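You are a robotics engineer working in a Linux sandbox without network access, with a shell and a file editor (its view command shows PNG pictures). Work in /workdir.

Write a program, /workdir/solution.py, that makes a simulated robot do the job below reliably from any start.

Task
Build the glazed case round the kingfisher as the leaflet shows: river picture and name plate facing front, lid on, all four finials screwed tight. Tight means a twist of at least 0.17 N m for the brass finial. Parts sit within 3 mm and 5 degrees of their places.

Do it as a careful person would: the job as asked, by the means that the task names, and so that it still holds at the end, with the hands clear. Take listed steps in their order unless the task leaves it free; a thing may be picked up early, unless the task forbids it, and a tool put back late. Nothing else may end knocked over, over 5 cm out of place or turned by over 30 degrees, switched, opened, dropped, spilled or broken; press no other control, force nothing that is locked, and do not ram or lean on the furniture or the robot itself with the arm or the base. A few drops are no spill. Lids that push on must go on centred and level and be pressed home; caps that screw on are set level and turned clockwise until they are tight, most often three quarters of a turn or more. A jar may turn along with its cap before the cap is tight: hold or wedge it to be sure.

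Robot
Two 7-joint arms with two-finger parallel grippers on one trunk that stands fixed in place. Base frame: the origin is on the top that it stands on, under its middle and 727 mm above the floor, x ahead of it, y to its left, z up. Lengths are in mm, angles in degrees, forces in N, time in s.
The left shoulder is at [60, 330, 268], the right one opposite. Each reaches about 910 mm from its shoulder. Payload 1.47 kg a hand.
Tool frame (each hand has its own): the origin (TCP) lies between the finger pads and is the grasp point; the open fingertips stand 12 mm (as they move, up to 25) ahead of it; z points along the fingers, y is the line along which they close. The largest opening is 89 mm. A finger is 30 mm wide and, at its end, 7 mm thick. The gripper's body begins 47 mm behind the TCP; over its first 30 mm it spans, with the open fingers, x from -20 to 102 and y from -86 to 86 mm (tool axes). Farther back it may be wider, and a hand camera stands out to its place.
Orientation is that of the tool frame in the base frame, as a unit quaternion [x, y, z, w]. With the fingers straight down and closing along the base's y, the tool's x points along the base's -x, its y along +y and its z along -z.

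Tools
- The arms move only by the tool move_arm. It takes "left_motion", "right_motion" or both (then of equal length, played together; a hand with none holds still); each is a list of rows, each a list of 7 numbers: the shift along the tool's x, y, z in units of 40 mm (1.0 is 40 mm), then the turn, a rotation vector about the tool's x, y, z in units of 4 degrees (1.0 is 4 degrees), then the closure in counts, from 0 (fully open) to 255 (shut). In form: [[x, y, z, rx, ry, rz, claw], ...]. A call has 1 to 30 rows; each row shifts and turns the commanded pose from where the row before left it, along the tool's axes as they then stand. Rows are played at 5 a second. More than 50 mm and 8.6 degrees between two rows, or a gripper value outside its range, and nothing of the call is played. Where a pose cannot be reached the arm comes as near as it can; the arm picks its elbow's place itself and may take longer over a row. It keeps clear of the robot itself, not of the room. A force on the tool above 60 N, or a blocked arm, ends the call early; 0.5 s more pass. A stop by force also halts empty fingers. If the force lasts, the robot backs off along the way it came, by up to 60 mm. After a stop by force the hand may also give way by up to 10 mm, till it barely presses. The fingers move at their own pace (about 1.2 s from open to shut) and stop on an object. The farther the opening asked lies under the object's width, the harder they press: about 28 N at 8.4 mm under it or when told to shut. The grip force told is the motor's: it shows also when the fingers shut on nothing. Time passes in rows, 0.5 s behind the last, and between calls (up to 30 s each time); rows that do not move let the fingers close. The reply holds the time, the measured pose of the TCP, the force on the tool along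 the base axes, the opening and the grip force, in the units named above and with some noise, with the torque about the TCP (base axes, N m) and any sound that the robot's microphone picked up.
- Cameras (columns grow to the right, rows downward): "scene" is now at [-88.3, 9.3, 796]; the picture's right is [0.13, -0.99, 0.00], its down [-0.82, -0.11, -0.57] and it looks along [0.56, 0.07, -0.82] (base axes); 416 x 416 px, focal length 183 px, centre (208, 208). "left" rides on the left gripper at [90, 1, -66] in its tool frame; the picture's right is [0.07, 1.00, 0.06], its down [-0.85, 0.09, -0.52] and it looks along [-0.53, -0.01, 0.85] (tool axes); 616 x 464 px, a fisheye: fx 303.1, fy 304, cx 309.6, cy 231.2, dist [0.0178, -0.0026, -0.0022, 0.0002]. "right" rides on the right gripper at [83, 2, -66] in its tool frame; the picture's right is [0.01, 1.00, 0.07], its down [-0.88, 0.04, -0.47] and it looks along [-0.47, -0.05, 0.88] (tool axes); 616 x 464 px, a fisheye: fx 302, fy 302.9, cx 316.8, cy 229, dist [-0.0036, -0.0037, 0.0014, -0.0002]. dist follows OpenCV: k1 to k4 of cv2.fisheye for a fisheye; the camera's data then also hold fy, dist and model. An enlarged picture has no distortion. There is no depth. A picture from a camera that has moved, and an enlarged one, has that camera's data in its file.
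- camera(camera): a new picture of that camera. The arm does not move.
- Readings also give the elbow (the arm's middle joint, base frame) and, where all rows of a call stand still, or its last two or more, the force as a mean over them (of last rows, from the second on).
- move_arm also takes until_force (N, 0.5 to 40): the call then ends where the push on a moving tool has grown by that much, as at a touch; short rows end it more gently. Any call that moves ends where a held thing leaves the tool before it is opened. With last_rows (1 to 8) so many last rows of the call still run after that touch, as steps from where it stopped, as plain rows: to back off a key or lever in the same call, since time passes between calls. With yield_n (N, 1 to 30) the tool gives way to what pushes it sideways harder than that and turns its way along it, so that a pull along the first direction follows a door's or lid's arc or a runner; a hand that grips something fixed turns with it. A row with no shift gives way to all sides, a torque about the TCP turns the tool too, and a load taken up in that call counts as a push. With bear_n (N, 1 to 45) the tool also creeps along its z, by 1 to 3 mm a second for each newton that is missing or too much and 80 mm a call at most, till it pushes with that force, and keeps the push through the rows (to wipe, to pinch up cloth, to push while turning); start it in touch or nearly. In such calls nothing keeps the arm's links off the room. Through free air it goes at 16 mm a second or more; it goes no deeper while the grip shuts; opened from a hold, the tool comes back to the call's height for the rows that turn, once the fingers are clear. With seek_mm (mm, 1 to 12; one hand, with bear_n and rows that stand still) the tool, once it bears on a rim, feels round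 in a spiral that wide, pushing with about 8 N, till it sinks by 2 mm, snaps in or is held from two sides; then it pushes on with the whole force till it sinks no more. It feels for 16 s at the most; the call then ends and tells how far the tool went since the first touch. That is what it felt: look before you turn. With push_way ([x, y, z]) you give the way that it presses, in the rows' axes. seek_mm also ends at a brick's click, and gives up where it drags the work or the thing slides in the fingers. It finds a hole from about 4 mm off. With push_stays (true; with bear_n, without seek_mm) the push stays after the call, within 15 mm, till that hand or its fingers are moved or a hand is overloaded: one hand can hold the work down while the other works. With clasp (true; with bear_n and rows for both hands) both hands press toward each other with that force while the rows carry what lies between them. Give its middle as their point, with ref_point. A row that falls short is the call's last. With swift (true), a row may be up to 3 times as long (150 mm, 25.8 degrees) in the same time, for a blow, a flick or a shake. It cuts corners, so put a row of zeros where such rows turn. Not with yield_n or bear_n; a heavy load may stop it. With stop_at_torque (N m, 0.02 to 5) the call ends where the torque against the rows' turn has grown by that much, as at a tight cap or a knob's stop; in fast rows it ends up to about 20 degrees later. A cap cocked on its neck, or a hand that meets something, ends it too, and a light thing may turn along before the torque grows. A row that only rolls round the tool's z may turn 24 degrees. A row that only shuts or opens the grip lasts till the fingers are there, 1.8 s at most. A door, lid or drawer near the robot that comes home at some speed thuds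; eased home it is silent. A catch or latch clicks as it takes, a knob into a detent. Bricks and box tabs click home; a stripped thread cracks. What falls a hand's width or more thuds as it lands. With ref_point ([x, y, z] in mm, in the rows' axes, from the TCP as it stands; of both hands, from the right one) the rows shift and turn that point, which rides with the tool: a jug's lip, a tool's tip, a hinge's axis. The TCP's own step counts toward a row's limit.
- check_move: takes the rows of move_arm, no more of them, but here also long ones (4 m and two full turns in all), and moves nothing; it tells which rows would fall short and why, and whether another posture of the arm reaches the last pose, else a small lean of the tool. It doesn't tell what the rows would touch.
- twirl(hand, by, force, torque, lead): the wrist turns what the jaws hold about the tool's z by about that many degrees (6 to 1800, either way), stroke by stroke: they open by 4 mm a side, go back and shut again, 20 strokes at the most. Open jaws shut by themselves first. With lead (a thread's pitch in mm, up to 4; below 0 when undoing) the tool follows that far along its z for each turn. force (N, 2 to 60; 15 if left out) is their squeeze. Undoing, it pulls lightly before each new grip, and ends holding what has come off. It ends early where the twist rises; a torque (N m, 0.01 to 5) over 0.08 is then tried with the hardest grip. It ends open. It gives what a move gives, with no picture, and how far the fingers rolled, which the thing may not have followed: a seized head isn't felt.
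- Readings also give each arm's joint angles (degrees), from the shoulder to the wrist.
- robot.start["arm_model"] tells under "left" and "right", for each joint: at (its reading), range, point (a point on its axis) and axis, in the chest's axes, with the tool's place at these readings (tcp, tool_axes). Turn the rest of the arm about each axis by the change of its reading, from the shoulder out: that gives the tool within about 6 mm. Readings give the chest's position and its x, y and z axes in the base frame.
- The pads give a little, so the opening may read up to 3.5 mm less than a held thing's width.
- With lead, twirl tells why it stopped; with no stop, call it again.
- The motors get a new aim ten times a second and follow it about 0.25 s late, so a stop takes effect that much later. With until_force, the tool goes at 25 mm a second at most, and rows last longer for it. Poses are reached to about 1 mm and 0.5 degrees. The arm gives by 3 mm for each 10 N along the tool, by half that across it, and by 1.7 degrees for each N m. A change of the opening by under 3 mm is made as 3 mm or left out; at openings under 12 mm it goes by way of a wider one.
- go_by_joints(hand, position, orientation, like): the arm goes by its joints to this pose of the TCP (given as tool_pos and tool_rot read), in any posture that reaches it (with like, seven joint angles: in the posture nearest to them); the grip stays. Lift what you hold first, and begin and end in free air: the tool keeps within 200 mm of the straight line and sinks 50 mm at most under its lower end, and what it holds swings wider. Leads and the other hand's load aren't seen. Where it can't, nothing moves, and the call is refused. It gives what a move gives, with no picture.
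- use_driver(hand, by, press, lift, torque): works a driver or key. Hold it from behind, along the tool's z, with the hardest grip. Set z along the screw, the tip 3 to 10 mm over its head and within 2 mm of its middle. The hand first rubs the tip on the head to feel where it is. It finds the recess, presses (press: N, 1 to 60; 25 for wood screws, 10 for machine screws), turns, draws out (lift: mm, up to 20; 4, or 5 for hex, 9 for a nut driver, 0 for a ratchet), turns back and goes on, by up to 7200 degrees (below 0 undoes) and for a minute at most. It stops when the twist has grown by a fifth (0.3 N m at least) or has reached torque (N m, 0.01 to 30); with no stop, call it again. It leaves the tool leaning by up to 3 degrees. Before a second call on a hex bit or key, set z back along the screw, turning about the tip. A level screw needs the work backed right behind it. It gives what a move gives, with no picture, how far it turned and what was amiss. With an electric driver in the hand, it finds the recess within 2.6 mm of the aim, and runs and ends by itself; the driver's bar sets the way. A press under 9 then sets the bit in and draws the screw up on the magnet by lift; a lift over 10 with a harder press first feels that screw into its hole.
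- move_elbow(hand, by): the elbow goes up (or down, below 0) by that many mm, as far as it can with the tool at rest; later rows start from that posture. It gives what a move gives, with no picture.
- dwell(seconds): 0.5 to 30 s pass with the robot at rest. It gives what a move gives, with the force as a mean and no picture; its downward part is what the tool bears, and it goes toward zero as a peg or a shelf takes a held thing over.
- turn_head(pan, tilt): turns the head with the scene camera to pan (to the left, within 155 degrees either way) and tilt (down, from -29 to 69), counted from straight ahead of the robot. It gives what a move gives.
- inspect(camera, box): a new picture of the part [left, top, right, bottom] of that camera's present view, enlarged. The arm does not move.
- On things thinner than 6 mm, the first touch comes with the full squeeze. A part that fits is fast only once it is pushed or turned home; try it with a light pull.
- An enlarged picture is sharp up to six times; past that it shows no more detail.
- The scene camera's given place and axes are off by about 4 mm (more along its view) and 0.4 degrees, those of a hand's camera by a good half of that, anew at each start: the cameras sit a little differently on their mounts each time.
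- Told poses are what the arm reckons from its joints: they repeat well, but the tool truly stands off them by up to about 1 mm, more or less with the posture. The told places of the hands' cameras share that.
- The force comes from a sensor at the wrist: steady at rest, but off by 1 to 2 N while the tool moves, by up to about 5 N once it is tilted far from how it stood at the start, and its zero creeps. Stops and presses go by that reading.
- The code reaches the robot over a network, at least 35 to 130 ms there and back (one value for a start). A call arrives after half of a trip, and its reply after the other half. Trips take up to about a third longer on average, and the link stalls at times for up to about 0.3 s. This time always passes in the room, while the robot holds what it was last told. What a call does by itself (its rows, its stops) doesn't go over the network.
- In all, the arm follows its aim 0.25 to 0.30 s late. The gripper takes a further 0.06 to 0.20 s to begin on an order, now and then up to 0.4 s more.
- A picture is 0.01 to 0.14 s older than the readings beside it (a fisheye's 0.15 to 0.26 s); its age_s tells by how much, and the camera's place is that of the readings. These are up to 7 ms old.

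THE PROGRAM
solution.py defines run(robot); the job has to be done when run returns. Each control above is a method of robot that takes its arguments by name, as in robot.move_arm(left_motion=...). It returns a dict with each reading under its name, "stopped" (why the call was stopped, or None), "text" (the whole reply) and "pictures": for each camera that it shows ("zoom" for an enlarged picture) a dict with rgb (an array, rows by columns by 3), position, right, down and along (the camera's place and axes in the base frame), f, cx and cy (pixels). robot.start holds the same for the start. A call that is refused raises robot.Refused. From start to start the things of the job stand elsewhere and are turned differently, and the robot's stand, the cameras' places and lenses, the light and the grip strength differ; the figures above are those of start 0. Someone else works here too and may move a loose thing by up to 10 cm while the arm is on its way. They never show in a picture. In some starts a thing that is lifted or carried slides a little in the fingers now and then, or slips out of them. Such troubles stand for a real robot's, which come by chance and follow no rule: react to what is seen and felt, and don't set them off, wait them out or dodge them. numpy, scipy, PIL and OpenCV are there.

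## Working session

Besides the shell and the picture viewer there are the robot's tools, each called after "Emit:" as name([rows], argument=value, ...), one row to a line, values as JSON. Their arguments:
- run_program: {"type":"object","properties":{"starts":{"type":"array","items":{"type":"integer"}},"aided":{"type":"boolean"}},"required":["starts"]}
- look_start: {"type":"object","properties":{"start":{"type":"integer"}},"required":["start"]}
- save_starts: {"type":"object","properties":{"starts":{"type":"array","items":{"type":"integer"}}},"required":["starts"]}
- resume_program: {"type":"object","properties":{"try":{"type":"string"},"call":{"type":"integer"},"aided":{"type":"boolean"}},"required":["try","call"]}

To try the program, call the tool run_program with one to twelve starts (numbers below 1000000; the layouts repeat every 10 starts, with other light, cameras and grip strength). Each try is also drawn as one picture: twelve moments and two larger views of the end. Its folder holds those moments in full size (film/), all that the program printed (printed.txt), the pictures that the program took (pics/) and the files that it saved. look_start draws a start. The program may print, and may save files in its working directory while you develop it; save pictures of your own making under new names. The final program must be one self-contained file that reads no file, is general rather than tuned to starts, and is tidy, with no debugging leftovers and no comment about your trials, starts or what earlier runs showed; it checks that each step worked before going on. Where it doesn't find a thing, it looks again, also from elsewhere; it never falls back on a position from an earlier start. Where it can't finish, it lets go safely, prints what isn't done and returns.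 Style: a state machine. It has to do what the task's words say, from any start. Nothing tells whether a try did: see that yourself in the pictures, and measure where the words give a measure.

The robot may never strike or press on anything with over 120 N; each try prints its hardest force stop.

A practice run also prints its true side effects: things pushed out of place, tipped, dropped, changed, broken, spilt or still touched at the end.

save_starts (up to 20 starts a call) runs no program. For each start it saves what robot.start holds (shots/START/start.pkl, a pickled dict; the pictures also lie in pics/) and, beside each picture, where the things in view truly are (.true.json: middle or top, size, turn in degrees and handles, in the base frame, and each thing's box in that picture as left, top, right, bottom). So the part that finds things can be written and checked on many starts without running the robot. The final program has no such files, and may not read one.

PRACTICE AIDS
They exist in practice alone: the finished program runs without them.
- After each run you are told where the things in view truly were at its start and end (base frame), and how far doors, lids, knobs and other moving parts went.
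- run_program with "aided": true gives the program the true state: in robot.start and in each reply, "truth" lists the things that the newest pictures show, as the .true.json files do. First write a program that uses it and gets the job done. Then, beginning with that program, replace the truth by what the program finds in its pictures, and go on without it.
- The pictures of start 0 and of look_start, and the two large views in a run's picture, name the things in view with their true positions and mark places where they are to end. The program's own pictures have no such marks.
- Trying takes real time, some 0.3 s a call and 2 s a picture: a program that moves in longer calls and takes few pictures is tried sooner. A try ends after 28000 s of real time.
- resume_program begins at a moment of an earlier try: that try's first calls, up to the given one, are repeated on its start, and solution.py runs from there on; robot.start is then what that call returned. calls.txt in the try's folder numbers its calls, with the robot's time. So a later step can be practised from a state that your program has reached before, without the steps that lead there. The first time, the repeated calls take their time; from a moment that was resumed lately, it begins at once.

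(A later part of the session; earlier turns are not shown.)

```bash
cd /workdir && cat src/e_arm.py src/f_plan.py
```

```text
# ---------------------------------------------------------------------------------- the robot

WIDEST = 88.9


class Setback(Exception):
    """A step did not work."""


class Blocked(Setback):
    """An arm cannot go the way that was planned."""


def fingertip(opening):
    """How far ahead of the TCP the fingers end; they swing on links."""
    return np.sqrt(55 ** 2 - (opening / 2 - 9) ** 2) - 30.4


@lru_cache(maxsize=None)
def hand_shape(opening):
    """The gripper and its camera in the tool frame."""
    pad, tip = opening / 2, fingertip(opening)

    def slab(*rows):
        return np.array([(sign * x, y, z) for x, ys, z in rows for y in ys for sign in (-1, 1)])

    finger = [
        slab((12, (pad, pad + 7), tip), (15, (pad, pad + 7), tip - 3), (15, (pad, pad + 7), tip - 43)),
        slab((9, (pad, pad + 13), tip - 7), (9, (pad, pad + 13), tip - 43)),
        slab((17, (pad + 5, pad + 19), tip - 39), (17, (12,), -76), (13, (pad + 35,), tip - 58),
             (13, (59 + 0.3 * opening,), -70), (13, (50,), -100)),
    ]
    body = [
        slab((20, (-30, 30), -47), (25, (-50, 50), -77), (38, (-52, 52), -100), (38, (-52, 52), -150)),
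        box(14, 25, -120, -85, (-43, 0)),
        box(18, 15, -85, -48, (86, 1)),
        box(37, 15, -150, -85, (67, 1)),
        lathe((45, -150), (45, -250), sides=8),
    ]
    return Shape(finger + [solid * (1, -1, 1) for solid in finger] + body)


def camera_pose(picture):
    matrix = pose(picture["position"])
    axes = np.column_stack([picture["right"], picture["down"], picture["along"]])
    matrix[:3, :3] = Rotation.from_matrix(axes).as_matrix()
    return matrix


def numbers(values):
    return [float(value) for value in values]


class Chain:
    """The joints of one arm."""

    STRAIGHTEST = 40    # of the elbow
    INWARD = 10         # the left shoulder would brush the leaflet beside it if it turned farther out

    def __init__(self, model, chest):
        self.zero, self.range = np.array(model["at"]), np.array(model["range"])
        self.points, self.axes = np.array(model["point"]) + chest, unit(np.array(model["axis"]))
        self.tool = pose(np.array(model["tcp"]) + chest)
        self.tool[:3, :3] = np.transpose(model["tool_axes"])
        self.shoulder = self.points[0]

    def forward(self, joints):
        """The tool's pose, and a point and the axis of each joint."""
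        turn, shift, points, axes = np.eye(3), np.zeros(3), [], []
        for point, axis, angle in zip(self.points, self.axes, np.radians(joints - self.zero)):
            points.append(turn @ point + shift)
            axes.append(turn @ axis)
            turn = turn @ cv2.Rodrigues(axis * angle)[0]
            shift = points[-1] - turn @ point
        moved = np.eye(4)
        moved[:3, :3], moved[:3, 3] = turn, shift
        return moved @ self.tool, np.array(points), np.array(axes)

    def solve(self, target, margin=3.0):
        """Joint angles, elbow up and off their limits, that reach the target; or None."""
        joints = np.array([heading_of(target[:3, 3] - self.shoulder) * self.axes[0, 2], 10, 0, 100, 0, 70, 0])
        tool, _, axes = self.forward(joints)
        x, wanted = tool[:3, 1], target[:3, 1]
        joints[6] = np.degrees(np.arctan2(np.cross(x, wanted) @ axes[6], x @ wanted))
        joints = self.converge(joints, target, fixed=2)
        if joints is not None and self.shoulder[1] > 0 and joints[0] < self.INWARD:
            joints[[0, 2]] = self.INWARD, joints[0] - self.INWARD
            joints = self.converge(joints, target, fixed=0)
        if joints is None or joints[3] < self.STRAIGHTEST:
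            return None
        return joints if ((joints > self.range[:, 0] + margin) & (joints < self.range[:, 1] - margin)).all() else None

    def converge(self, joints, target, fixed):
        """Move all joints but one till the tool is at the target."""
        free = np.arange(7) != fixed
        for _ in range(30):
            tool, points, axes = self.forward(joints)
            miss = np.r_[target[:3, 3] - tool[:3, 3], 200 * cv2.Rodrigues(target[:3, :3] @ tool[:3, :3].T)[0][:, 0]]
            if length(miss) < 0.3:
                return (joints + 177) % 360 - 177
            jacobian = np.r_[np.cross(axes, tool[:3, 3] - points).T, 200 * axes.T][:, free]
            step = jacobian.T @ np.linalg.solve(jacobian @ jacobian.T + 25 * np.eye(6), miss)
            joints[free] += np.degrees(step) * min(1, 0.4 / np.abs(step).max())
        return None


class Arm:
    """One arm with its gripper and camera. aim is the pose that it was last told to take."""

    def __init__(self, robot, side, readings):
        self.robot, self.side, self.readings = robot, side, readings
        self.chain = Chain(readings["arm_model"][side], np.array(readings["chest position"]))
        self.sign = np.sign(self.chain.shoulder[1])
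        self.bias, self.correction, self.grey = np.zeros(3), np.eye(4), np.zeros(2)
        picture = readings["pictures"][side]
        self.lens = picture["f"], np.array([picture["cx"], picture["cy"]]), np.array(picture["rgb"].shape[1::-1])
        self.mount = inverse(self.tool) @ camera_pose(picture)
        self.aim, self.opening = self.tool, WIDEST
        self.moved = False
        self.other = None

    def read(self, name):
        return np.array(self.readings[f"{self.side}_{name}"], float)

    @property
    def tool(self):
        matrix = pose(self.read("tool_pos") + self.bias)
        matrix[:3, :3] = Rotation.from_quat(self.read("tool_rot")).as_matrix()
        return matrix

    @property
    def width(self):
        return float(self.read("width"))

    @property
    def holding(self):
        return self.opening == 0 and self.width > 1.0

    def outward(self, point):
        """The heading from the shoulder to a point."""
        return heading_of(point - self.chain.shoulder)

    def call(self, control, **arguments):
        """Work a control; returns why it was stopped, or None."""
        held = self.holding
        try:
            reply = getattr(self.robot, control)(**arguments)
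        except self.robot.Refused as refusal:
            raise Blocked(f"{control} was refused: {refusal}") from refusal
        self.readings.update(reply)
        self.moved = control not in ("dwell", "inspect")
        if held and not self.holding and "left the tool" in reply["text"]:
            self.aim = self.tool
            raise Setback("the part slipped out of the fingers")
        return reply["stopped"]

    def play(self, rows, **options):
        claw = 255 * (1 - self.opening / WIDEST)
        return self.call("move_arm", **{f"{self.side}_motion": [numbers([*row, claw]) for row in rows]}, **options)

    def grip(self, opening):
        if opening != self.opening:
            self.opening = min(opening, WIDEST)
            self.play([np.zeros(6)])

    def glide(self, target, speed=150.0, touch=None):
        """Go straight to the target. With touch (N), returns whether something was met on the way."""
        start = self.aim
        shift, turn = target[:3, 3] - start[:3, 3], turn_between(start, target)
        count = int(np.clip(np.ceil(max(5 * length(shift) / speed, length(turn) / 6)), 1, 30))
        rows = [np.r_[shift @ (start @ twist(np.r_[0, 0, 0, turn * k / count]))[:3, :3] / 40, turn / 4] / count
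                for k in range(count)]
        stopped = self.play(rows, **({"until_force": touch} if touch else {}))
        if not stopped:
            self.aim = target
        elif touch and "as much as was asked" in stopped:
            share = np.clip((self.tool[:3, 3] - start[:3, 3]) @ shift / max(shift @ shift, 1e-6), 0, 1)
            self.aim = shifted(start @ twist(np.r_[0, 0, 0, turn * share]), shift * share)
        else:
            self.aim = self.tool
            raise Setback(stopped)
        if length(self.tool[:3, 3] - self.aim[:3, 3]) > 5 + length(self.read("ft_force")):
            self.aim = self.tool
            raise Blocked("the arm fell short")
        return bool(stopped)

    def trim(self, target):
        """Make up for the joints' friction till the tool stands right over the target."""
        for _ in range(4):
            miss = (target[:3, 3] - self.tool[:3, 3]) * (1, 1, 0)
            if length(miss) < 0.45 or length((self.aim - target)[:2, 3]) > 2:
                return
            self.glide(shifted(self.aim, 0.6 * miss))

    def twirl(self, by):
        """Turn a finial on its thread; returns whether it got tight. The fingers end open."""
        self.opening = WIDEST
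        stopped = self.call("twirl", hand=self.side, by=by, lead=PITCH if by > 0 else -PITCH, force=20,
                            torque=TIGHT if by > 0 else 2 * TIGHT)
        self.aim, self.opening = self.tool, self.width
        return "torque asked for" in (stopped or "")

    def raised(self, tool, height):
        tool = at_height(tool, height)
        return self.stretched(tool, apply(tool, FINGERTIP * UP))

    def rise(self, height):
        if self.aim[2, 3] < height - 1:
            self.glide(self.raised(self.aim, height))

    def swing(self, target, load=(FINGERTIP * UP,), splits=2):
        """Go through free air by the joints, elbow up.

        It goes in stages where the load (tool frame) would dip, and takes a part straight there if it finds no way.
        """
        joints = self.chain.solve(target)
        if joints is None:
            raise Blocked("a pose is out of reach")
        halfway = self.chain.forward((self.read("joint angles") + joints) / 2)[0]
        first, middle, last = (apply(tool, load)[:, 2].min() for tool in (self.aim, halfway, target))
        dip = max(min(first, last) - middle, 0)
        halfway = self.raised(halfway, halfway[2, 3] + dip)
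        can_split = splits and self.chain.solve(halfway) is not None
        if dip < 8 or not can_split:
            with contextlib.suppress(*([Blocked] if can_split or self.holding else [])):
                return self.turn_joints(target, joints)
        if not can_split:
            return self.glide(target)
        self.swing(halfway, load, splits - 1)
        return self.swing(target, load, splits - 1)

    def turn_joints(self, target, joints):
        stopped = self.call("go_by_joints", hand=self.side, position=numbers(target[:3, 3] - self.bias),
                            orientation=numbers(Rotation.from_matrix(target[:3, :3]).as_quat()), like=numbers(joints))
        self.aim = self.tool if stopped else target
        if stopped:
            raise Setback(stopped)

    def stretched(self, tool, pivot):
        """The tool pose, leaned outward about the pivot no more than the arm needs to reach it."""
        frame = pose(pivot, self.outward(pivot))
        leaned = (frame @ pose(pitch=-lean) @ inverse(frame) @ tool for lean in range(0, 25, 6))
        return next((option for option in leaned if self.chain.solve(option) is not None), tool)

    def park(self):
        """Go to a place high up on the arm's own side."""
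        place = self.chain.shoulder + (330, 110 * self.sign, 110)
        if length(self.aim[:3, 3] - place) > 5:
            self.swing(fingers_down(place, self.outward(place)))

    def bones(self, joints):
        """Points along the forearm and the hand."""
        tool, points, _ = self.chain.forward(joints)
        line = [points[3], points[5], apply(tool, 20 * UP), apply(tool, self.mount[:3, 3])]
        return np.vstack([np.linspace(a, b, 8) for a, b in zip(line, line[1:])])

    def vantage(self, point, heading, slant, distance):
        """The tool pose from which the camera sees the point, slant off the vertical toward heading."""
        tool = fingers_down((0, 0, 0), heading, 22 - slant)
        eye = point + distance * pose(yaw=heading, pitch=slant)[:3, 2]
        return shifted(tool, eye - apply(tool, self.mount[:3, 3]))

    def orbit(self, point, count, slants, distance, floor):
        """So many poses that look at the point from as different sides as the arm can reach above floor."""
        poses = [self.vantage(point, self.outward(point) + turn, slant, distance)
                 for turn in range(-150, 151, 30) for slant in slants]
        poses = [tool for tool in poses if tool[2, 3] > floor and self.chain.solve(tool) is not None]
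        marks = np.array([apply(tool, [self.mount[:3, 3], (0, 0, -150), (0, 100, 0)]).ravel() for tool in poses])
        chosen = [0] if poses else []
        while 0 < len(chosen) < min(count, len(poses)):
            chosen.append(length(marks[:, None] - marks[chosen]).min(1).argmax())
        return [poses[k] for k in chosen]

    def tour(self, poses, points, fine=False):
        """Pictures of the points from those of the poses that the arm gets to."""
        views, backward = [], bool(self.read("joint angles")[6] > 0)
        for tool in sorted(poses, key=lambda tool: self.chain.solve(tool)[6], reverse=backward):
            with contextlib.suppress(Setback):
                self.swing(tool)
                views.append(self.look(points, fine=fine))
        self.park()
        return views

    def look(self, points, margin=6.0, fine=False):
        """An enlarged picture that takes in the points, and margin round them; a fine one is made of nine."""
        if self.moved:
            self.call("dwell", seconds=0.6)
        focal, centre, size = self.lens
        local = apply(inverse(self.tool @ self.mount), points)
        pixels = centre + focal * unit(local[:, :2]) * np.arctan2(length(local[:, :2]), local[:, 2])[:, None]
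        rim = (focal * margin / length(local))[:, None]
        low, high = np.clip([(pixels - rim).min(0), (pixels + rim).max(0)], centre - 200, centre + (200, 170))
        half = np.clip((high - low).max() / 2, 52, 170)
        middle = np.clip((low + high) / 2, half, size - half)
        picture = self.enlarge(middle, half)
        if fine:
            steps = np.array(list(itertools.product((-0.64, 0, 0.64), repeat=2)))
            picture = stitch(picture, [self.enlarge(middle + half * step, 0.36 * half) for step in steps])
        hands = [(hand_shape(round(arm.width)), arm.tool) for arm in (self, self.other)]
        return View(picture, shifted(camera_pose(picture), self.bias) @ self.correction, hands, self.grey, self.side)

    def enlarge(self, middle, half):
        self.call("inspect", camera=self.side, box=[int(edge) for edge in np.r_[middle - half, middle + half]])
        return self.readings["pictures"]["zoom"]



# ---------------------------------------------------------------------------------- planning

TRANSIT = 290.0     # the least height of the TCP over the tray on the way between two places
GAPE = 12.0         # how much wider than a part the fingers open
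STAND_OFF = 110.0   # from how far a hand closes in on a part that the other holds


@dataclass
class Plan:
    """How one hand takes a part and where it brings it."""
    arm: Arm
    part: Part
    grasp: np.ndarray           # the tool's pose in the part's frame
    width: float                # of the part, between the fingers
    home: np.ndarray            # the part's pose where it is taken
    seat: np.ndarray = None     # the part's pose in the case's frame
    relay: "Plan" = None        # in place of a seat: the plan of the hand that takes a fallen part over
    aside: np.ndarray = None    # in place of both: the pose in which a part that is hemmed in is laid down

    @property
    def rescue(self):
        return self.seat is None

    @property
    def opening(self):
        return opening_for(self.width, self.rescue)


def opening_for(width, rescue=False):
    return min(width + GAPE * (0.65 if rescue else 1), WIDEST)


def cheapest(options, count=None):
    """Tuples that begin with a cost, in its order."""
    return sorted(options, key=lambda option: option[0])[:count]


def lifted(bench, arm, kind, place, grasp):
    """The tool pose right over that place, high enough for the part in hand to pass over the case."""
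    tool = place @ grasp
    hang = tool[2, 3] - apply(place, kind.shape.corners)[:, 2].min()
    rise = UP * (bench.floor + max(TRANSIT, ROD_TIP * bench.scale + 28 + hang) - tool[2, 3])
    return arm.stretched(shifted(tool, rise), place[:3, 3] + rise)


def crowding(arm, tools, opening):
    """How much nearer than the robot allows the hand comes to its own column and to the other arm's shoulder."""
    points = np.vstack([apply(tool, hand_shape(round(opening)).corners) for tool in tools])
    points = points[points[:, 2] < 420, :2]
    return sum(radius - length(points - owner.chain.shoulder[:2]).min(initial=radius)
               for owner, radius in ((arm, 85), (arm.other, 132)))


def strain(arm, way, opening):
    """The cost of a way up from a place, which grows toward the arm's limits; None beyond them."""
    joints = [arm.chain.solve(tool) for tool in way]
    if any(angles is None or abs(angles[6]) > 160 for angles in joints):
        return None
    bend = max(68 - joints[1][3], 0) / 4 + max(joints[0][3] - 166, 0) / 2
    return abs(joints[0][6]) / 100 + bend + crowding(arm, way, opening)


def holds(shape, grasp, width):
    """Whether the shape lies between the pads in that grasp, and clear of the rest of the hand."""
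    x, y, z = (skin := apply(inverse(grasp), shape.skin)).T
    on_pads = (np.abs(x) < 11) & (np.abs(y) > 0.3 * width) & (np.abs(z - fingertip(width) + 16) < 13.5)
    return on_pads.any() and hand_shape(round(width) + 2).gap(skin).min() > -2


def hand_gap(grasp, width, other_grasp, other_width):
    """How near two hands come that hold the same part."""
    points = apply(inverse(grasp) @ other_grasp, hand_shape(round(other_width)).skin)
    return hand_shape(round(width)).gap(points[length(points) < 150]).min()


def meetings(arm, grasp, other_grasp, point):
    """The costs and poses of a part at that point which both hands can hold, each from its own side."""
    frame = pose()
    frame[:3, :3] = Rotation.align_vectors([(1, 0, 0)], [(grasp - other_grasp)[:3, 2]])[0].as_matrix()
    for heading, roll in itertools.product((60, 90, 120), range(0, 360, 30)):
        place = pose(point, -arm.sign * heading, 0, roll) @ frame
        tools = place @ grasp, place @ other_grasp, place @ other_grasp @ pose(-STAND_OFF * UP)
        if max(tool[2, 2] for tool in tools) < 0.15:
            joints = [owner.chain.solve(tool, 15) for owner, tool in zip((arm, arm.other, arm.other), tools)]
            if all(angles is not None and abs(angles[5]) > 15 for angles in joints):
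                yield np.sum(np.abs(joints)[:, [4, 6]] / (90, 150)) + sum(tool[2, 2] for tool in tools), place


class Planner:
    """Chooses the part, arm and grasp for a seat that leave the most room. Shuns blocked (arm, tool pose) pairs."""

    def __init__(self, bench, arms, kind, seat, blocked):
        self.bench, self.arms, self.kind, self.blocked = bench, arms, kind, blocked
        self.turns = [pose(yaw=yaw) for yaw in range(0, 360, kind.symmetry)]
        target, loose = bench.case @ seat, bench.loose(kind)
        in_the_way = [part for part in loose if length((part.place - target)[:2, 3]) < 30]
        self.clouds = {part: bench.obstacles(but=part) for part in in_the_way or loose}
        cloud = next(iter(self.clouds.values()))
        self.puts = [(grasp, width, self.best_turns(target, grasp, opening_for(width), cloud, kind.entry + 20))
                     for grasp, width in [*kind.grasps, *kind.second_grasps]]

    def plan(self):
        for way in (self.direct, self.relayed, self.aside):
            for _, plan in cheapest(option for part in self.clouds for option in way(part)):
                return plan
        raise Setback(f"no hand can take the {self.kind.name} to its place")

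    def costs(self, place, grasp, opening, cloud, stroke, brush=0.0):
        """The cost of that grasp at that place, with each arm that reaches there; it may brush things by so much."""
        tool = place @ grasp
        room = clearance(tool, opening, cloud) + brush if tilt_of(tool) > 135 else 0
        for arm in self.arms if room > 0 else ():
            way = tool, shifted(tool, stroke * UP), lifted(self.bench, arm, self.kind, place, grasp)
            cost, eye = strain(arm, way, opening), arm.mount[:3, 3]
            bans = sum(arm is who and length(apply(where, eye) - apply(tool, eye)) < 40 for who, where in self.blocked)
            if cost is not None:
                yield cost + 60 / (room + 1) + 8 * bans, arm

    def best_turns(self, place, *details):
        """For each arm that reaches there: the cost and the best of the part's like poses."""
        options = cheapest((cost, arm, place @ turn) for turn in self.turns
                           for cost, arm in self.costs(place @ turn, *details))
        return {arm: (cost, turned) for cost, arm, turned in reversed(options)}

    def direct(self, part):
        """Costs and plans by which one hand takes the part to the seat."""
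        bench = self.bench
        for grasp, width, puts in self.puts[:len(self.kind.grasps)]:
            picks = self.best_turns(part.place, grasp, opening_for(width), self.clouds[part], 60) if puts else {}
            for arm, (cost, place) in picks.items():
                lowest = apply(place @ grasp, hand_shape(round(width)).corners)[:, 2].min()
                if arm in puts and (tilt_of(place) < UPRIGHT or lowest > bench.floor + 2):
                    across = arm.sign * (place[1, 3] - bench.case[1, 3]) < 0
                    cost += puts[arm][0] + self.kind.lean(grasp) / 8 + length(grasp[:2, 3]) / 12 + 2 * across
                    yield cost, Plan(arm, part, grasp, width, place, inverse(bench.case) @ puts[arm][1])

    def rescues(self, part, waist, width, step, brush=0.0):
        """Costs and plans by which a hand takes a lying part from above, round that waist."""
        shape, hand, waist = self.kind.shape, hand_shape(round(width)), part.place @ waist
        ground, cloud = apply(part.place, shape.corners)[:, 2].min(), self.clouds[part]
        cloud, depth = cloud[cloud[:, 2] > ground + 3], min(shape.high[1] + 2, 7)
        for turn, lean in itertools.product(range(0, 360, step), range(-36, 37, 9)):
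            across = waist[:3, :3] @ direction(turn)
            if abs(across[2]) < np.sin(np.radians(min(step / 2, 35))) and width < WIDEST - 2:
                tool, down = pose(waist[:3, 3]), unit(across * across[2] - UP)
                tool[:3, :3] = np.c_[np.cross(across, down), across, down]
                tool = tool @ pose(pitch=lean) @ pose(UP * (depth - fingertip(width)))
                grasp = inverse(part.place) @ shifted(tool, UP * max(ground - 1 - apply(tool, hand.corners)[:, 2].min(), 0))
                if holds(shape, grasp, width):
                    for cost, arm in self.costs(part.place, grasp, opening_for(width, True), cloud, 60, brush):
                        yield cost + abs(lean) / 6, Plan(arm, part, grasp, width, part.place)

    def takers(self, giver):
        """Costs and plans by which the other hand takes the part from the giver's, and on to the seat."""
        arm = giver.arm.other
        for (grasp, width, puts), turn in itertools.product(self.puts, self.turns):
            if arm in puts and (self.kind.symmetry > 90 or abs((turn @ grasp)[:, 1] @ giver.grasp[:, 1]) < 0.09):
                gap = hand_gap(giver.grasp, giver.width, turn @ grasp, width)
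                seat = inverse(self.bench.case) @ puts[arm][1] @ inverse(turn)
                if gap > 0.5:
                    cost = puts[arm][0] + self.kind.lean(grasp) / 8 + 8 / gap
                    yield cost, Plan(arm, giver.part, turn @ grasp, width, None, seat)

    def relayed(self, part):
        """Costs and plans by which one hand picks the part up and the other takes it to the seat."""
        point = apply(self.bench.trays[1], (0, 90, TRANSIT + 50))
        givers = [option for waist in self.kind.waists for option in cheapest(self.rescues(part, *waist), 8)]
        pairs = [(cost + more, giver, taker) for cost, giver in givers for more, taker in cheapest(self.takers(giver), 2)]
        for cost, giver, taker in cheapest(pairs, 24):
            for more, place in cheapest(meetings(giver.arm, giver.grasp, taker.grasp, point), 1):
                yield cost + more, replace(giver, relay=replace(taker, home=place))

    def aside(self, part):
        """Costs and plans by which a part that is hemmed in is laid on the free felt behind the case."""
        shape, cloud = self.kind.shape, self.clouds[part]
        spot, foot = apply(self.bench.trays[1], (0, 100, 0)), apply(part.place, shape.middle)
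        foot[2] = apply(part.place, shape.corners)[:, 2].min()
        places = [pose(spot, yaw) @ pose(-foot) @ part.place for yaw in range(0, 360, 30)]
        rooms = [(shape.gap(apply(inverse(place), cloud)).min(), place) for place in places]
        givers = [option for waist in self.kind.waists for option in self.rescues(part, *waist, brush=2.5)]
        for (cost, plan), (room, place) in itertools.product(cheapest(givers, 6), rooms):
            if room > 10 and length(spot - foot) > 30:
                for more, arm in self.costs(place, plan.grasp, plan.opening, cloud, 60):
                    if arm is plan.arm:
                        yield cost + more - room / 10, replace(plan, aside=place)


def plan_watch(arm, part, point, seated):
    """Where an arm best sees the part in the other hand and the point under it, clear of that hand's way down."""
    worker, options = arm.other, []
    postures = (worker.read("joint angles"), worker.chain.solve(seated))
    bones = np.vstack([worker.bones(joints) for joints in postures if joints is not None])
    back = inverse(worker.tool)
    skin = apply(back @ part.place, part.kind.shape.skin[::3])
    for heading, distance in itertools.product(range(40, 171, 10), (340, 400)):
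        tool = arm.vantage(point, arm.sign * heading, 76, distance)
        joints = arm.chain.solve(tool, margin=10)
        if joints is not None and length(arm.bones(joints)[:, None] - bones).min() > 190:
            eye = apply(back @ tool, arm.mount[:3, 3])
            shown = 1 - hand_shape(round(worker.width)).hides(skin, eye).mean()
            options.append((np.sqrt(shown) * (0.5 + min(abs(unit(eye)[1]), 0.8)) - distance / 4000, tool))
    return max(options, key=lambda option: option[0], default=(0, None))[1]
```

```bash
cd /workdir && cat src/g_job.py
```

```text
# ---------------------------------------------------------------------------------- the job

class Job:
    """A state machine: each state is a method that does one step, checks it and returns the next state."""

    SETBACKS = 5        # allowed for each part
    SURVEYS = 30        # allowed in all

    def __init__(self, robot):
        self.readings = dict(robot.start)
        self.arms = [Arm(robot, side, self.readings) for side in ("left", "right")]
        self.arms[1].other, self.arms[0].other = self.arms
        self.bench = self.plan = None
        self.guesses = self.guess_plinth()
        self.surveys = 0
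        self.setbacks = collections.Counter()
        self.trouble = None
        self.blocked = []

    def run(self):
        state = self.wake
        while state:
            try:
                state = state()
            except Setback as setback:
                print(f"{state.__name__}: {setback}")
                built = sum(part.seat is not None for part in self.bench.parts) if self.bench else -1
                self.setbacks[built] += 1
                self.trouble = setback
                state = self.recover if self.setbacks[built] <= self.SETBACKS else self.give_up

    # ------------------------------------------------------------------------------ states

    def wake(self):
        """Get both hands up and out of the way."""
        for arm in self.arms:
            arm.rise(TRANSIT + 30)
            arm.park()
        return self.survey if self.bench else self.find_plinth

    def find_plinth(self):
        """Look at the plinth from all sides, which tells its place and size and each camera's errors."""
        rough, results = next(self.guesses, None), []
        if rough is None:
            return self.give_up
        scale = USUAL_SCALE
        for arm in self.arms:
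            shape = plinth_shape(scale)
            poses = [tool for count, distance in ((3, 265), (4, 420))
                     for tool in arm.orbit(apply(rough, 70 * UP), count, (0, 22, 42), distance, 230)]
            views = arm.tour(poses, apply(rough, shape.corners))
            result = measure_plinth(views, rough, scale)
            if result is None:
                raise Setback("the plinth is not where the scene camera saw it")
            arm.correction, rough, scale = arm.correction @ result[0], *result[1:]
            beside = np.array(list(itertools.product((-145, -130, 130, 145), range(-60, 100, 10), [0])))
            felt = [view.tints(apply(rough, beside * scale), [(shape, rough)]) for view in views]
            arm.grey = arm.grey + np.median(np.vstack(felt), axis=0)
            results.append((rough[:3, 3], rough[:3, 0], scale))
        position, axis, scale = (np.mean(values, axis=0) for values in zip(*results))
        for arm, result in zip(self.arms, results):
            arm.bias = position - result[0]
            arm.aim = shifted(arm.aim, arm.bias)
        self.bench = Bench(pose(position, heading_of(axis)), scale)
        return self.survey

    def survey(self):
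        """Find all loose parts: at first as laid out, later from new places and also fallen or on the case."""
        bench, reliefs = self.bench, {}
        if self.surveys == self.SURVEYS:
            return self.give_up
        slant, distance = ((22, 370), (27, 400), (14, 440))[self.surveys % 3]
        rounds = [(self.arms[0], bench.trays[0], LOW_DECK), (self.arms[1], bench.trays[2], LOW_DECK)]
        if self.surveys:
            rounds.append((self.arms[self.surveys % 2], bench.trays[1], bench.deck))
        for arm, tray, deck in rounds:
            poses = arm.orbit(apply(tray, 40 * UP), 4, [slant], distance, bench.floor + 240)
            views = arm.tour(poses, apply(tray, box(170, 170, 0, 90)), fine=True)
            if not views:
                raise Setback("the tray cannot be looked at")
            if tray is bench.trays[1]:
                bench.follow_case(views)
            reliefs[Relief(views, tray, 220)] = (0, deck) if self.surveys else ()
        self.surveys += 1
        bench.review(reliefs)
        bench.discover(reliefs)
        return self.choose

    def choose(self):
        """Plan the leaflet's next step."""
        bench = self.bench
        for kind in bench.kinds:
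            for seat in bench.free_seats(kind):
                if not bench.loose(kind):
                    raise Setback(f"no {kind.name} is to be seen")
                self.plan = Planner(bench, self.arms, kind, seat, self.blocked).plan()
                self.plan.part.place = self.plan.home
                return self.approach
        return self.finish

    def approach(self):
        """Bring the open hand over the part, and see on the way that the part is still there."""
        plan, bench = self.plan, self.bench
        arm, part, kind = plan.arm, plan.part, plan.part.kind
        arm.other.park()
        arm.grip(plan.opening)
        arm.swing(arm.raised(part.place @ plan.grasp, bench.floor + TRANSIT))
        for _ in range(2):
            view = arm.look(apply(part.place, kind.shape.corners), 15)
            part.place, support = bench.examine([view], kind, part.place, part, 0.4)
            if not support > FOUND:
                raise Setback(f"the {kind.name} is not where it was")
            tool = part.place @ plan.grasp
            arm.glide(arm.raised(tool, apply(part.place, kind.shape.corners)[:, 2].max() + 40))
        plan.home = part.place
        return self.pick

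    def pick(self):
        """Lower the hand by touch and shut it. Round a lying part the fingertips may come down on the tray."""
        plan = self.plan
        arm, part, kind = plan.arm, plan.part, plan.part.kind
        tool = part.place @ plan.grasp
        if arm.glide(tool, touch=6):
            if not plan.rescue or arm.tool[2, 3] > tool[2, 3] + 10:
                raise Setback(f"the hand met something on its way to the {kind.name}")
            arm.glide(at_height(arm.aim, arm.tool[2, 3] + fingertip(plan.width) - fingertip(plan.opening) + 0.7))
        arm.trim(tool)
        self.clutch(plan)
        on_rod = kind.thread and not plan.rescue and length((part.place - self.bench.case @ plan.seat)[:2, 3]) < 3
        return self.screw if on_rod else self.lift

    def lift(self):
        """Ease the part out of its holder. One that cannot stand by itself is first taken away from the table's edge."""
        plan, bench = self.plan, self.bench
        arm, part, shape = plan.arm, plan.part, plan.part.kind.shape
        arm.glide(shifted(arm.aim, 25 * (UP if plan.rescue else part.place[:3, 2])), speed=40)
        if shape.low[2] < 0 and not plan.rescue:
            tray, cloud = bench.trays[1], bench.obstacles(but=part)
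            inward = tray[:3, 1] * (tray[:3, 1] @ (tray - part.place)[:3, 3])
            way = [shifted(arm.aim, 22 * UP + share * inward) for share in np.linspace(0, 1, 8)]
            room = min(min(clearance(tool, plan.width, cloud), shape.gap(apply(plan.grasp @ inverse(tool), cloud)).min())
                       for tool in way)
            if room > 8 and strain(arm, way, plan.width) is not None and not crowding(arm, way, plan.width):
                arm.glide(way[0])
                arm.glide(way[-1])
        return self.onward()

    def lay_aside(self):
        """Lay a part that was hemmed in where the hands have room round it."""
        self.put_down(self.plan.aside)
        self.bench.parts.remove(self.plan.part)
        self.plan = None
        return self.wake

    def hand_over(self):
        """Pass a part that was picked up lying to the other hand, which takes it the right way up."""
        giver, taker, part = self.plan, self.plan.relay, self.plan.part
        corners = part.kind.shape.corners
        giver.arm.rise(self.bench.floor + TRANSIT + 30)
        giver.arm.swing(taker.home @ giver.grasp, apply(inverse(giver.grasp), corners))
        taker.arm.grip(taker.opening)
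        taker.arm.swing(taker.home @ taker.grasp @ pose(-STAND_OFF * UP))
        for distance, doubt in ((50, 1.0), (35, 0.4)):
            self.feel_part()
            self.gauge([arm.look(apply(part.place, corners), 12) for arm in self.arms], doubt)
            taker.arm.glide(part.place @ taker.grasp @ pose(-distance * UP), touch=6)
        if taker.arm.glide(part.place @ taker.grasp, touch=6):
            raise Setback(f"the second hand met something on its way to the {part.kind.name}")
        self.clutch(taker)
        giver.arm.grip(giver.opening)
        upright = pose((*giver.home[:2, 3], self.bench.floor - corners[:, 2].min()),
                       heading_of((self.bench.case @ taker.seat)[:, 0]))
        self.plan = replace(taker, home=upright)
        giver.arm.glide(giver.arm.aim @ pose(-STAND_OFF * UP))
        giver.arm.park()
        return self.carry

    def carry(self):
        """Take the part over its seat, and bring the other hand's camera beside it."""
        plan, bench = self.plan, self.bench
        arm, part = plan.arm, plan.part
        self.bring_over(bench.case @ plan.seat)
        watch = plan_watch(arm.other, part, at_height(part.place, bench.floor + 225)[:3, 3], self.seated_tool(0))
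        if watch is not None:
            with contextlib.suppress(Blocked):
                arm.other.swing(watch)
        return self.align

    def align(self):
        """Measure how the part sits in the hand, and hold it right over its seat."""
        plan, kind = self.plan, self.plan.part.kind
        self.feel_part()
        self.gauge(self.look_on(), 1.0)
        if clearance(self.seated_tool(0), plan.width, self.bench.obstacles(but=plan.part)) < 0:
            raise Blocked(f"the {kind.name} sits so askew that the hand has no room at its seat")
        plan.arm.glide(self.seated_tool(kind.entry + 22))
        self.feel_part()
        self.gauge(self.look_on(), 0.4)
        if plan.arm.glide(self.seated_tool(kind.entry + 4), touch=6):
            raise Setback(f"the {kind.name} met something over its seat")
        return self.insert

    def insert(self):
        """Lower the part by touch; where it meets a rim, try again a little to the side."""
        arm, kind = self.plan.arm, self.plan.part.kind
        for x, y in ((0, 0), (1, 0), (-1, 0), (0, 1.2), (0, -1.2), (2, 0), (-2, 0)):
            side = arm.aim[:3, :2] @ (x, y) * (1, 1, 0)
            above = shifted(self.seated_tool(kind.entry + 4), side)
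            arm.glide(above)
            arm.trim(above)
            inside = max(kind.entry - 14, kind.thread - 3)
            arm.glide(at_height(arm.aim, self.seated_tool(inside)[2, 3]), speed=12, touch=4)
            if self.height() < kind.entry - min(0.45 * (kind.entry - kind.thread), 7):
                return self.screw if kind.thread else self.press
            arm.rise(above[2, 3])
        raise Setback(f"the {kind.name} does not find its way in")

    def press(self):
        """Push the part home; if the hand stops short, see whether the part has slid ahead of it."""
        arm, kind = self.plan.arm, self.plan.part.kind
        for force in (6, 14):
            if self.height() > 0.8:
                arm.glide(at_height(arm.aim, self.seated_tool(-3)[2, 3]), touch=force)
            if self.height() < 1.5:
                return self.release
            self.feel_part()
            self.gauge(self.look_on(), 1.0)
        if self.height() > 2:
            raise Setback(f"the {kind.name} sticks {self.height():.0f} mm over its seat")
        return self.release

    def screw(self):
        """Turn the finial till it is tight; if it jams while it is still high, turn it back and begin anew."""
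        plan, arm = self.plan, self.plan.arm
        grasp, plan.width = plan.part.kind.grasps[0]
        upright = pose(yaw=heading_of(plan.grasp[:, 1]) + 90) @ grasp
        if length(turn_between(plan.grasp, upright)) > 1.5 or length((plan.grasp - upright)[:3, 3]) > 1.5:
            height, plan.grasp = self.height(), upright
            arm.grip(plan.opening)
            arm.glide(self.seated_tool(height), speed=30)
            arm.trim(self.seated_tool(height))
        for _ in range(8):
            if arm.twirl(720):
                if self.height() < 3:
                    return self.release
                arm.twirl(-400)
        raise Setback("the finial does not get tight")

    def release(self):
        """Let go and draw the hand straight up."""
        plan = self.plan
        plan.arm.grip(plan.opening)
        plan.part.place = self.bench.case @ plan.seat
        plan.arm.glide(shifted(plan.arm.aim, 20 * UP), speed=50)
        plan.arm.rise(self.bench.floor + TRANSIT)
        return self.verify

    def verify(self):
        """See that the part sits where it belongs."""
        plan, bench = self.plan, self.bench
        part, kind = plan.part, plan.part.kind
        views = self.look_on()
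        part.place, support = refine(views, kind.shape, bench.case @ plan.seat, (1.5, 1.5, 3, 1, 1, 2), 5,
                                     bench.solids(part), kind.slack)
        if support < 0.8 * FOUND or not bench.sits(part, plan.seat):
            raise Setback(f"the {kind.name} does not sit in its place")
        part.seat = plan.seat
        return self.choose

    def finish(self):
        for arm in self.arms:
            arm.park()
        print("The case is built and all four finials are tight.")

    def recover(self):
        """Back off; go on with the part if it is still in the hand, else look for it anew."""
        plan = self.plan
        if plan is None:
            return self.wake
        arm = plan.arm
        self.part_hands()
        if arm.aim[2, 3] < self.bench.floor + TRANSIT - 20:
            arm.glide(shifted(arm.aim, 20 * UP), speed=40)
        if isinstance(self.trouble, Blocked):
            at_seat = arm.holding and not plan.rescue
            self.blocked.append((arm, self.seated_tool(0) if at_seat else plan.home @ plan.grasp))
            if arm.holding:
                self.put_down(plan.home)
        if arm.holding:
            return self.onward()
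        if plan.part.seat is None:
            self.bench.parts.remove(plan.part)
        self.plan = None
        return self.wake

    def give_up(self):
        """Put back what a hand holds, get clear and tell what is left to do."""
        with contextlib.suppress(Setback):
            if self.plan:
                self.part_hands()
                if self.plan.arm.holding:
                    self.put_down(self.plan.home)
        with contextlib.suppress(Setback):
            self.wake()
        kinds = self.bench.kinds if self.bench else ()
        left = [f"{kind.name} x {len(self.bench.free_seats(kind))}" for kind in kinds if self.bench.free_seats(kind)]
        print("Not done:", ", ".join(left) or "the plinth was not found")

    # ------------------------------------------------------------------------------ helpers

    def guess_plinth(self):
        """Poses where the scene camera sees something like the plinth, turning the head when they run out."""
        arm = self.arms[0]
        for pan in (0, 35, -35):
            arm.call("turn_head", pan=pan, tilt=55)
            arm.call("inspect", camera="scene", box=[133, 133, 283, 283])
            picture = self.readings["pictures"]["zoom"]
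            view = View(picture, camera_pose(picture))
            middle = view.eye - view.camera[:3, 2] * view.eye[2] / view.camera[2, 2]
            yield from Relief([view], pose(middle), 350, 3).search(plinth_shape(USUAL_SCALE), pose(), 360, 2)

    def onward(self):
        """The state that takes the part in hand further."""
        return self.hand_over if self.plan.relay else self.lay_aside if self.plan.rescue else self.carry

    def seated_tool(self, height):
        """The tool pose that holds the part so high over its seat."""
        return shifted(self.bench.case @ self.plan.seat @ self.plan.grasp, height * UP)

    def height(self):
        """How high over its seat the part in hand is."""
        return self.plan.arm.tool[2, 3] - self.seated_tool(0)[2, 3]

    def look_on(self):
        """Views of the part and the case from both hands, made to agree on the case."""
        bench, arm, part = self.bench, self.plan.arm, self.plan.part
        corners = apply(part.place, part.kind.shape.corners)
        scene = np.r_[corners, apply(bench.case, bench.plinth.corners)]
        views = [arm.look(scene), arm.other.look(scene), arm.other.look(corners, 20)]
        bench.follow_case(views)
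        return views

    def clutch(self, plan):
        """Shut the fingers, and check by their opening that they have the part."""
        arm = plan.arm
        arm.grip(0)
        if not plan.width - 4 < arm.width < plan.width + 3 or not arm.holding:
            arm.grip(plan.opening)
            raise Setback(f"the fingers missed the {plan.part.kind.name}")
        if plan.relay:
            plan.grasp = inverse(plan.part.place) @ arm.tool

    def feel_part(self):
        """Check that the part is still in the hand, and reckon where it is."""
        plan = self.plan
        if not plan.arm.holding:
            raise Setback(f"the {plan.part.kind.name} slipped out of the fingers")
        plan.part.place = plan.arm.tool @ inverse(plan.grasp)

    def gauge(self, views, doubt):
        """Measure where the part sits in the hand; it may have slid down, or tipped about the line between the pads."""
        plan, part, kind = self.plan, self.plan.part, self.plan.part.kind
        pads = plan.arm.tool @ pose(15 * UP)

        def fit(slide, tip, size):
            spread = np.array([4 * size, 0.8, 4 * size, *kind.wobble]) * (1, 1, 1, 1, size, 1)
            guess = shifted(pads, -slide * UP) @ pose(pitch=tip) @ inverse(pads) @ part.place
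            place, support = refine(views, kind.shape, guess, spread, 10 * size, self.bench.solids(part), kind.slack, pads)
            return 0.02 * (slide > 0) + 0.1 * (tip != 0) - np.nan_to_num(support), place

        fits = [fit(0, 0, doubt)] + [fit(slide, 0, 0.7) for slide in range(6, 31, 6)]
        if all(-cost < SURE for cost, _ in fits):
            fits += [fit(slide, tip, 0.9) for slide in (0, 7) for tip in range(-54, 55, 9) if tip]
        cost, place = cheapest(fits)[0]
        if -cost < FOUND:
            raise Setback(f"the {kind.name} cannot be made out in the hand")
        part.place, plan.grasp = place, inverse(place) @ plan.arm.tool

    def part_hands(self):
        """If the hands are close together, draw back the one that does not carry the part."""
        arm = self.plan.arm.other
        if length((arm.aim - arm.other.aim)[:3, 3]) < STAND_OFF + 40:
            arm.grip(opening_for(arm.width))
            arm.glide(arm.aim @ pose(-STAND_OFF * UP))

    def bring_over(self, place):
        """Lift the part in hand and carry it over that place."""
        plan = self.plan
        arm, part = plan.arm, plan.part
        target = lifted(self.bench, arm, part.kind, place, plan.grasp)
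        arm.rise(target[2, 3])
        arm.swing(target, apply(inverse(plan.grasp), part.kind.shape.corners))
        part.place = arm.tool @ inverse(plan.grasp)

    def put_down(self, place):
        """Set the part in hand down at that place, by touch, and let go."""
        plan, arm = self.plan, self.plan.arm
        arm.other.park()
        self.bring_over(place)
        arm.glide(shifted(place @ plan.grasp, 60 * UP))
        arm.glide(shifted(place @ plan.grasp, -2 * UP), touch=4)
        arm.grip(plan.opening)


def run(robot):
    Job(robot).run()
```

```bash
cd /workdir && cat dev/hook.py dev/x_drop.py dev/sum.py dev/ed.py dev/cases.py dev/rescue_test.py; ls; ls dev
```

```text
# ======== development harness
import pickle,time,traceback,builtins
np.set_printoptions(precision=1,suppress=True,linewidth=200)
class H: job=None; views=[]; fits=[]; t0=time.time(); calls=0; state=''; f=None; snaps=[]; truth={}
def log(*a):
    builtins.print(*a,file=H.f,flush=True)
def print(*a): builtins.print(*a); log('!!',*a)
def sname(sh):
    b=H.job.bench
    if b:
        if sh is b.plinth: return 'plinth'
        for k in b.kinds:
            if sh is k.shape: return k.name
            if sh is k.stand: return 'stand '+k.name
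    return getattr(sh,'hand',None)
_hs=hand_shape
def hand_shape(o):
    s=_hs(o); s.hand=o; return s
_call=Arm.call
def call(self,control,**kw):
    H.calls+=1
    try: r=_call(self,control,**kw)
    finally:
        if control in('move_arm','twirl') or (control=='go_by_joints' and self.readings.get('stopped')):
            b=H.job.bench; T=self.tool; p=T[:3,3] if b is None else apply(inverse(b.case),T[:3,3])
            t=self.readings['text']; extra=' | '.join(l for l in t.split('\n') if l.startswith(('stopped','fingers rolled','sound','heard','note','twirl')))
            log('    #%d %s %s P'%(H.calls,self.side[0],control[:4]),p,'F',self.read('ft_force'),'w',self.width,kw.get('until_force',''),extra.replace('the force on the tool changed by as much as was asked; the commanded pose now lies on the row\'s line, as far along as the tool got','touch')[:260])
        T=self.readings.get('truth')
        for t in (T['things'] if isinstance(T,dict) else T) or []:
            k=(t['name'],tuple(np.round(t['centre'])),t.get('tilt'))
            if k not in H.truth: H.truth[k]=(H.calls,t)
    return r
Arm.call=call
_look=Arm.look
_vi=View.__init__
def vi(self,picture,*a): H.pic=picture; _vi(self,picture,*a)
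View.__init__=vi
def look(self,*a,**k):
    v=_look(self,*a,**k); p=H.pic; v.id=len(H.views)
    H.views.append(dict(jpg=cv2.imencode('.jpg',np.clip(np.round(p['rgb']),0,255).astype(np.uint8)[...,::-1],[1,96,cv2.IMWRITE_JPEG_SAMPLING_FACTOR,cv2.IMWRITE_JPEG_SAMPLING_FACTOR_444])[1],f=p['f'],cx=p['cx'],cy=p['cy'],camera=v.camera,grey=v.grey,source=v.source,screens=[(sname(s),P) for s,P in v.screens],call=H.calls,state=H.state,truth=self.readings.get('truth')))
    return v
Arm.look=look
_refine=refine
def refine(views,shape,place,spread,reach,screens=(),slack=.2,pivot=None):
    Q,q=_refine(views,shape,place,spread,reach,screens,slack,pivot); n=sname(shape)
    if H.mute: return Q,q
    return note(views,shape,place,spread,reach,screens,slack,pivot,Q,q)
H.mute=False
_gauge=Job.gauge
def gauge(self,views,doubt):
    p=self.plan; k=p.part.kind; P=p.part.place; H.mute=True
    try: _gauge(self,views,doubt)
    finally:
        H.mute=False; S=self.bench.solids(p.part)
        note(views,k.shape,P,np.array([4*doubt,.8,4*doubt,*k.wobble])*(1,1,1,1,doubt,1),10*doubt,S,k.slack,p.arm.tool@pose(15*UP),p.part.place,_refine(views,k.shape,p.part.place,[.001]*6,1.9,S,k.slack)[1])
Job.gauge=gauge
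def note(views,shape,place,spread,reach,screens,slack,pivot,Q,q):
    n=sname(shape)
    if n and H.state not in('survey','find_plinth'):
        H.fits.append(dict(views=[(v.id,v.camera) for v in views],name=n,place=place,spread=spread,reach=reach,screens=[(sname(s),P) for s,P in screens],slack=slack,pivot=pivot,Q=Q,q=q,state=H.state))
        F=pose(apply(place,shape.middle),heading_of(H.job.bench.case[:,0])) if pivot is None else pivot; D=inverse(F)@Q@inverse(place)@F
        log('  fit%d %s v%s q %.2f'%(len(H.fits)-1,n,[v.id for v in views],q),D[:3,3],turn_between(pose(),D))
    return Q,q
def wrap(name):
    f=getattr(Job,name)
    def g(self):
        H.state=name; p=self.plan
        log('%s %s #%d t %.0f real %.0f'%(name.upper(),p.part.kind.name if p and name!='choose' else '',H.calls,self.readings['time'],time.time()-H.t0))
        if self.bench and name in('choose','recover','screw','insert'):
            b=self.bench; H.snaps.append(dict(state=name,call=H.calls,case=b.case,scale=b.scale,trays=b.trays,parts=[(q.kind.name,q.place,q.seat) for q in b.parts],stands=[(sname(s),P) for s,P in b.stands],
                arms=[(a.bias,a.correction,a.grey,a.aim,a.opening) for a in self.arms],plan=p and p.part in b.parts and (p.arm.side,b.parts.index(p.part),p.grasp,p.width,p.home,p.seat)))
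        if name=='screw' and not SCREW: p.seat=shifted(p.seat,UP*p.part.kind.thread*.999); p.part.kind.seats[[length((s-p.seat)[:2,3])<1 for s in p.part.kind.seats].index(True)]=p.seat; return self.release
        r=f(self); p=self.plan
        if name=='find_plinth' and self.bench: log('  scale %.4f'%self.bench.scale,self.bench.case[:3,3],[a.bias for a in self.arms],[np.round(a.grey,2).tolist() for a in self.arms])
        if name=='survey': log('  ',[(q.kind.name[:3],*np.round(apply(inverse(self.bench.case),q.place[:3,3])).astype(int).tolist(),round(tilt_of(q.place))) for q in self.bench.loose()])
        if name=='choose' and r==self.approach and p.aside is not None: log('  plan',p.arm.side,p.part.kind.name,'lean 999 room 0 0 ASIDE')
        elif name=='choose' and r==self.approach: log('  plan',p.arm.side,p.part.kind.name,'lean %.0f'%(180-tilt_of(p.grasp)),'room %.1f %.1f'%tuple(max(0,clearance(P@q.grasp,q.opening,self.bench.obstacles(p.part))) for P,q in((p.home,p),(self.bench.case@(p.relay or p).seat,p.relay or p))),(p.relay or p).seat[:3,3],'RELAY' if p.relay else '')
        if r in(self.release,self.screw) and name!='screw': log('  height %.1f'%self.height())
        return r
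    g.__name__=name; setattr(Job,name,g)
for n in 'wake find_plinth survey choose approach pick lift lay_aside hand_over carry align insert press screw release verify finish recover give_up'.split(): wrap(n)
def run(robot):
    H.f=open('log.txt','w'); H.views=[];H.fits=[];H.snaps=[];H.truth={};H.calls=0;H.t0=time.time()
    try:
        H.job=Job(robot); H.job.run()
    except Exception: print(traceback.format_exc()[-900:])
    finally:
        pickle.dump(dict(views=H.views,fits=H.fits,snaps=H.snaps,truth=list(H.truth.values()),scale=H.job.bench and H.job.bench.scale,start={k:v for k,v in robot.start.items()}),open('rec.pkl','wb'))
        print('sim %.0f real %.0f'%(H.job.readings['time'],time.time()-H.t0))

# ---- deliberate drops
DROPS=collections.Counter(DROPLIST); Job.SETBACKS=3
_carry=Job.carry; _give=Job.give_up
def carry(J):
    p=J.plan; a=p.arm; k=p.part.kind
    rng=np.random.default_rng(int(abs(a.aim[0,3])*1000))
    if DROPS[k.name]>0 and (len(J.bench.free_seats(k))<=DROPS[k.name] or rng.random()<.4):
        DROPS[k.name]-=1; T=lifted(J.bench,a,k,J.bench.case@p.seat,p.grasp); u=rng.uniform(.35,1.25)
        a.rise(a.aim[2,3]+min(u,1)*(T[2,3]-a.aim[2,3]))
        if u>1: a.glide(shifted(a.aim,(T-a.aim)[:3,3]*(u-1)*2.4))
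        a.grip(p.opening); a.call('dwell',seconds=1.5); raise Setback('DROP %s %.2f #%d'%(k.name,u,H.calls))
    return _carry(J)
def give_up(J):
    b=J.bench; k=next(k for k in b.kinds if b.free_seats(k)); r=_give(J)
    if k.name in('pillar','lid','finial'): return r
    k.seats.pop([s is b.free_seats(k)[0] for s in k.seats].index(True)); J.setbacks.clear(); J.plan=None; DROPS[k.name]=0
    for a in J.arms: a.grip(40)
    return J.choose
Bench.missing=lambda s,k: max(0,len(k.seats)-sum(p.kind is k for p in s.parts))
Job.carry=carry; Job.give_up=give_up
import sys,re,glob
for name in sys.argv[1:]:
  for f in sorted(glob.glob(f'/workdir/runs/{name}*/log.txt')):
    print('==',f.split('/')[-2]); out=[];st=''
    for l in open(f):
        m=re.match(r'([A-Z_]+) ',l)
        if m: st=m[1]; n=0
        if l.startswith('  plan'): m=re.match(r'  plan (.)\w+ (.*) lean (\d+) room (\d+)\S* (\d+)',l); out.append('%s %s%s r%s/%s'%(m[2][:6],m[1],m[3],m[4],m[5]))
        m=re.match(r'  fit\d+ (.*) v\[.*\] q (\S+) \[(.*)\] \[(.*)\]',l)
        if m and m[1]!='plinth' and out:
            d=[float(x) for x in (m[3]+' '+m[4]).split()]
            out[-1]+=' %s%s'%(st[:2].lower(),m[2][1:])+(str([round(x,1) for x in d]).replace(' ','') if max(map(abs,d))>2 else '')
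        if st=='INSERT' and re.search(r'w \S+ 4 ',l): n+=1
        if l.startswith('  height'): out[-1]+=' n%d h%s'%(n,l.split()[1])
        if l.startswith('!!') and out: out[-1]+=' '+l.strip()[:60]
    print('\n'.join(out))
import glob
def sub(old,new,n=1):
    hits=[f for f in sorted(glob.glob('/workdir/src/*.py'))+['/workdir/dev/hook.py'] if old in open(f).read()]
    assert len(hits)==1,(hits,old)
    s=open(hits[0]).read(); assert s.count(old)==n,(s.count(old),old)
    open(hits[0],'w').write(s.replace(old,new))
def method(name,new,indent=4):
    """replace a def (to the next line of the same or lower indent)"""
    import re
    pat=re.compile(r'^%sdef %s\(.*?\n(?=\n+ {0,%d}\S|\n*\Z)'%(' '*indent,name,indent),re.S|re.M)
    hits=[f for f in sorted(glob.glob('/workdir/src/*.py')) if pat.search(open(f).read())]
    assert len(hits)==1,(hits,name)
    s=open(hits[0]).read(); assert len(pat.findall(s))==1,name
    open(hits[0],'w').write(pat.sub(lambda m:new.lstrip('\n'),s))
exec(open('dev/rec.py').read())
def cases(*pats):
    """every choose that follows a later survey"""
    for n in runs(*pats):
        R=Rec(n); last=None
        for k,S in enumerate(R.snaps):
            ids=[i for i,v in enumerate(R.views) if v['state']=='survey' and S['call']-165<v['call']<=S['call']]
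            if S['state']=='choose' and len(ids)>8 and S['call']-R.views[ids[-1]]['call']<4:
                J=R.job(k); B=J.bench
                TT={}
                yield n,R,k,J,ids[-12:]
exec(open('dev/cases.py').read())
WANT={'start46':{6:'pebble',13:'reed tuft',17:'kingfisher',23:'pillar',43:'narrow pane'},'start58':{2:'name plate',9:'pebble',20:'kingfisher',45:'narrow pane',57:'finial'},'start60':{2:'name plate',4:'name plate'},'start7':{6:'pebble',14:'reed tuft',21:'kingfisher',30:'pillar',46:'narrow pane',60:'finial'}}
for n,R,k,J,ids in cases(*sys.argv[1:]):
    nm=WANT[n[4:]].get(k)
    if not nm: continue
    B=J.bench; K=R.K[nm]; f=f'/tmp/resc_{n}_{k}.pkl'; B.parts=[p for p in B.parts if not(p.kind is K and p.seat is None and tilt_of(p.place)>8)]
    T=[t for t in things(R,ids) if t['kind']==nm and t['tilt']>8][0]
    if os.path.exists(f) and not os.environ.get('FIND'): B.parts+=[Part(K,P) for P in pickle.load(open(f,'rb'))]
    else:
        V=[R.view(i) for i in ids]; B.follow_case(V[8:]); n0=len(B.parts); ks=B.kinds; B.kinds=[K]
        B.discover({Relief(V[4*j:4*j+4],B.trays[t],220):(0,d) for j,(t,d) in enumerate(((0,LOW_DECK),(2,LOW_DECK),(1,B.deck)))}); B.kinds=ks
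        pickle.dump([p.place for p in B.parts[n0:]],open(f,'wb'))
    ps=[p for p in B.loose(K) if length(apply(p.place,K.shape.middle)-T['centre'])<25]
    print(n[4:],k,nm,T['tilt'],[('d%.0f t%.0f'%(length(apply(p.place,K.shape.middle)-T['centre']),tilt_of(p.place))) for p in ps],end=' ')
    for p in ps:
        t0=time.time(); P=Planner(B,J.arms,K,(B.free_seats(K) or K.seats)[0],[]); P.clouds={p:B.obstacles(p)}
        try:
            q=P.plan(); tip=apply(q.grasp,fingertip(q.width)*UP)
            print(q.arm.side,'lean %.0f w %.0f'%(180-tilt_of(q.home@q.grasp),q.width),tip.round(),'room %.1f'%clearance(q.home@q.grasp,q.opening,P.clouds[p]),'RELAY gap %.1f'%hand_gap(q.grasp,q.width,q.relay.grasp,q.relay.width) if q.relay else 'ASIDE' if q.rescue else 'DIRECT','%.0fs'%(time.time()-t0),end='')
        except Setback as e: print('FAIL',[len(list(P.rescues(p,*w))) for w in K.waists],end='')
    print(flush=True)
dev
lay.py
mk.sh
mkdrop.sh
mont.py
pics
runs
shots
solution.py
src
start0
arm.py
base.py
cal0.py
cal10.pkl
cal11.pkl
cal7.pkl
cases.py
data.py
e1.py
e2.py
e3.py
e4.py
e5.py
e6.py
e7.py
ed.py
find_test.py
hook.py
kin.py
lib.py
m1.py
m2.py
m3.py
m4.py
m5.py
m6.py
m7.py
m8.py
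meas.py
plan_test.py
rank.py
rec.py
rescue_test.py
shapes.py
sum.py
t.py
t2.py
tune.py
tune_bird.py
x_drop.py
x_hand.py
```

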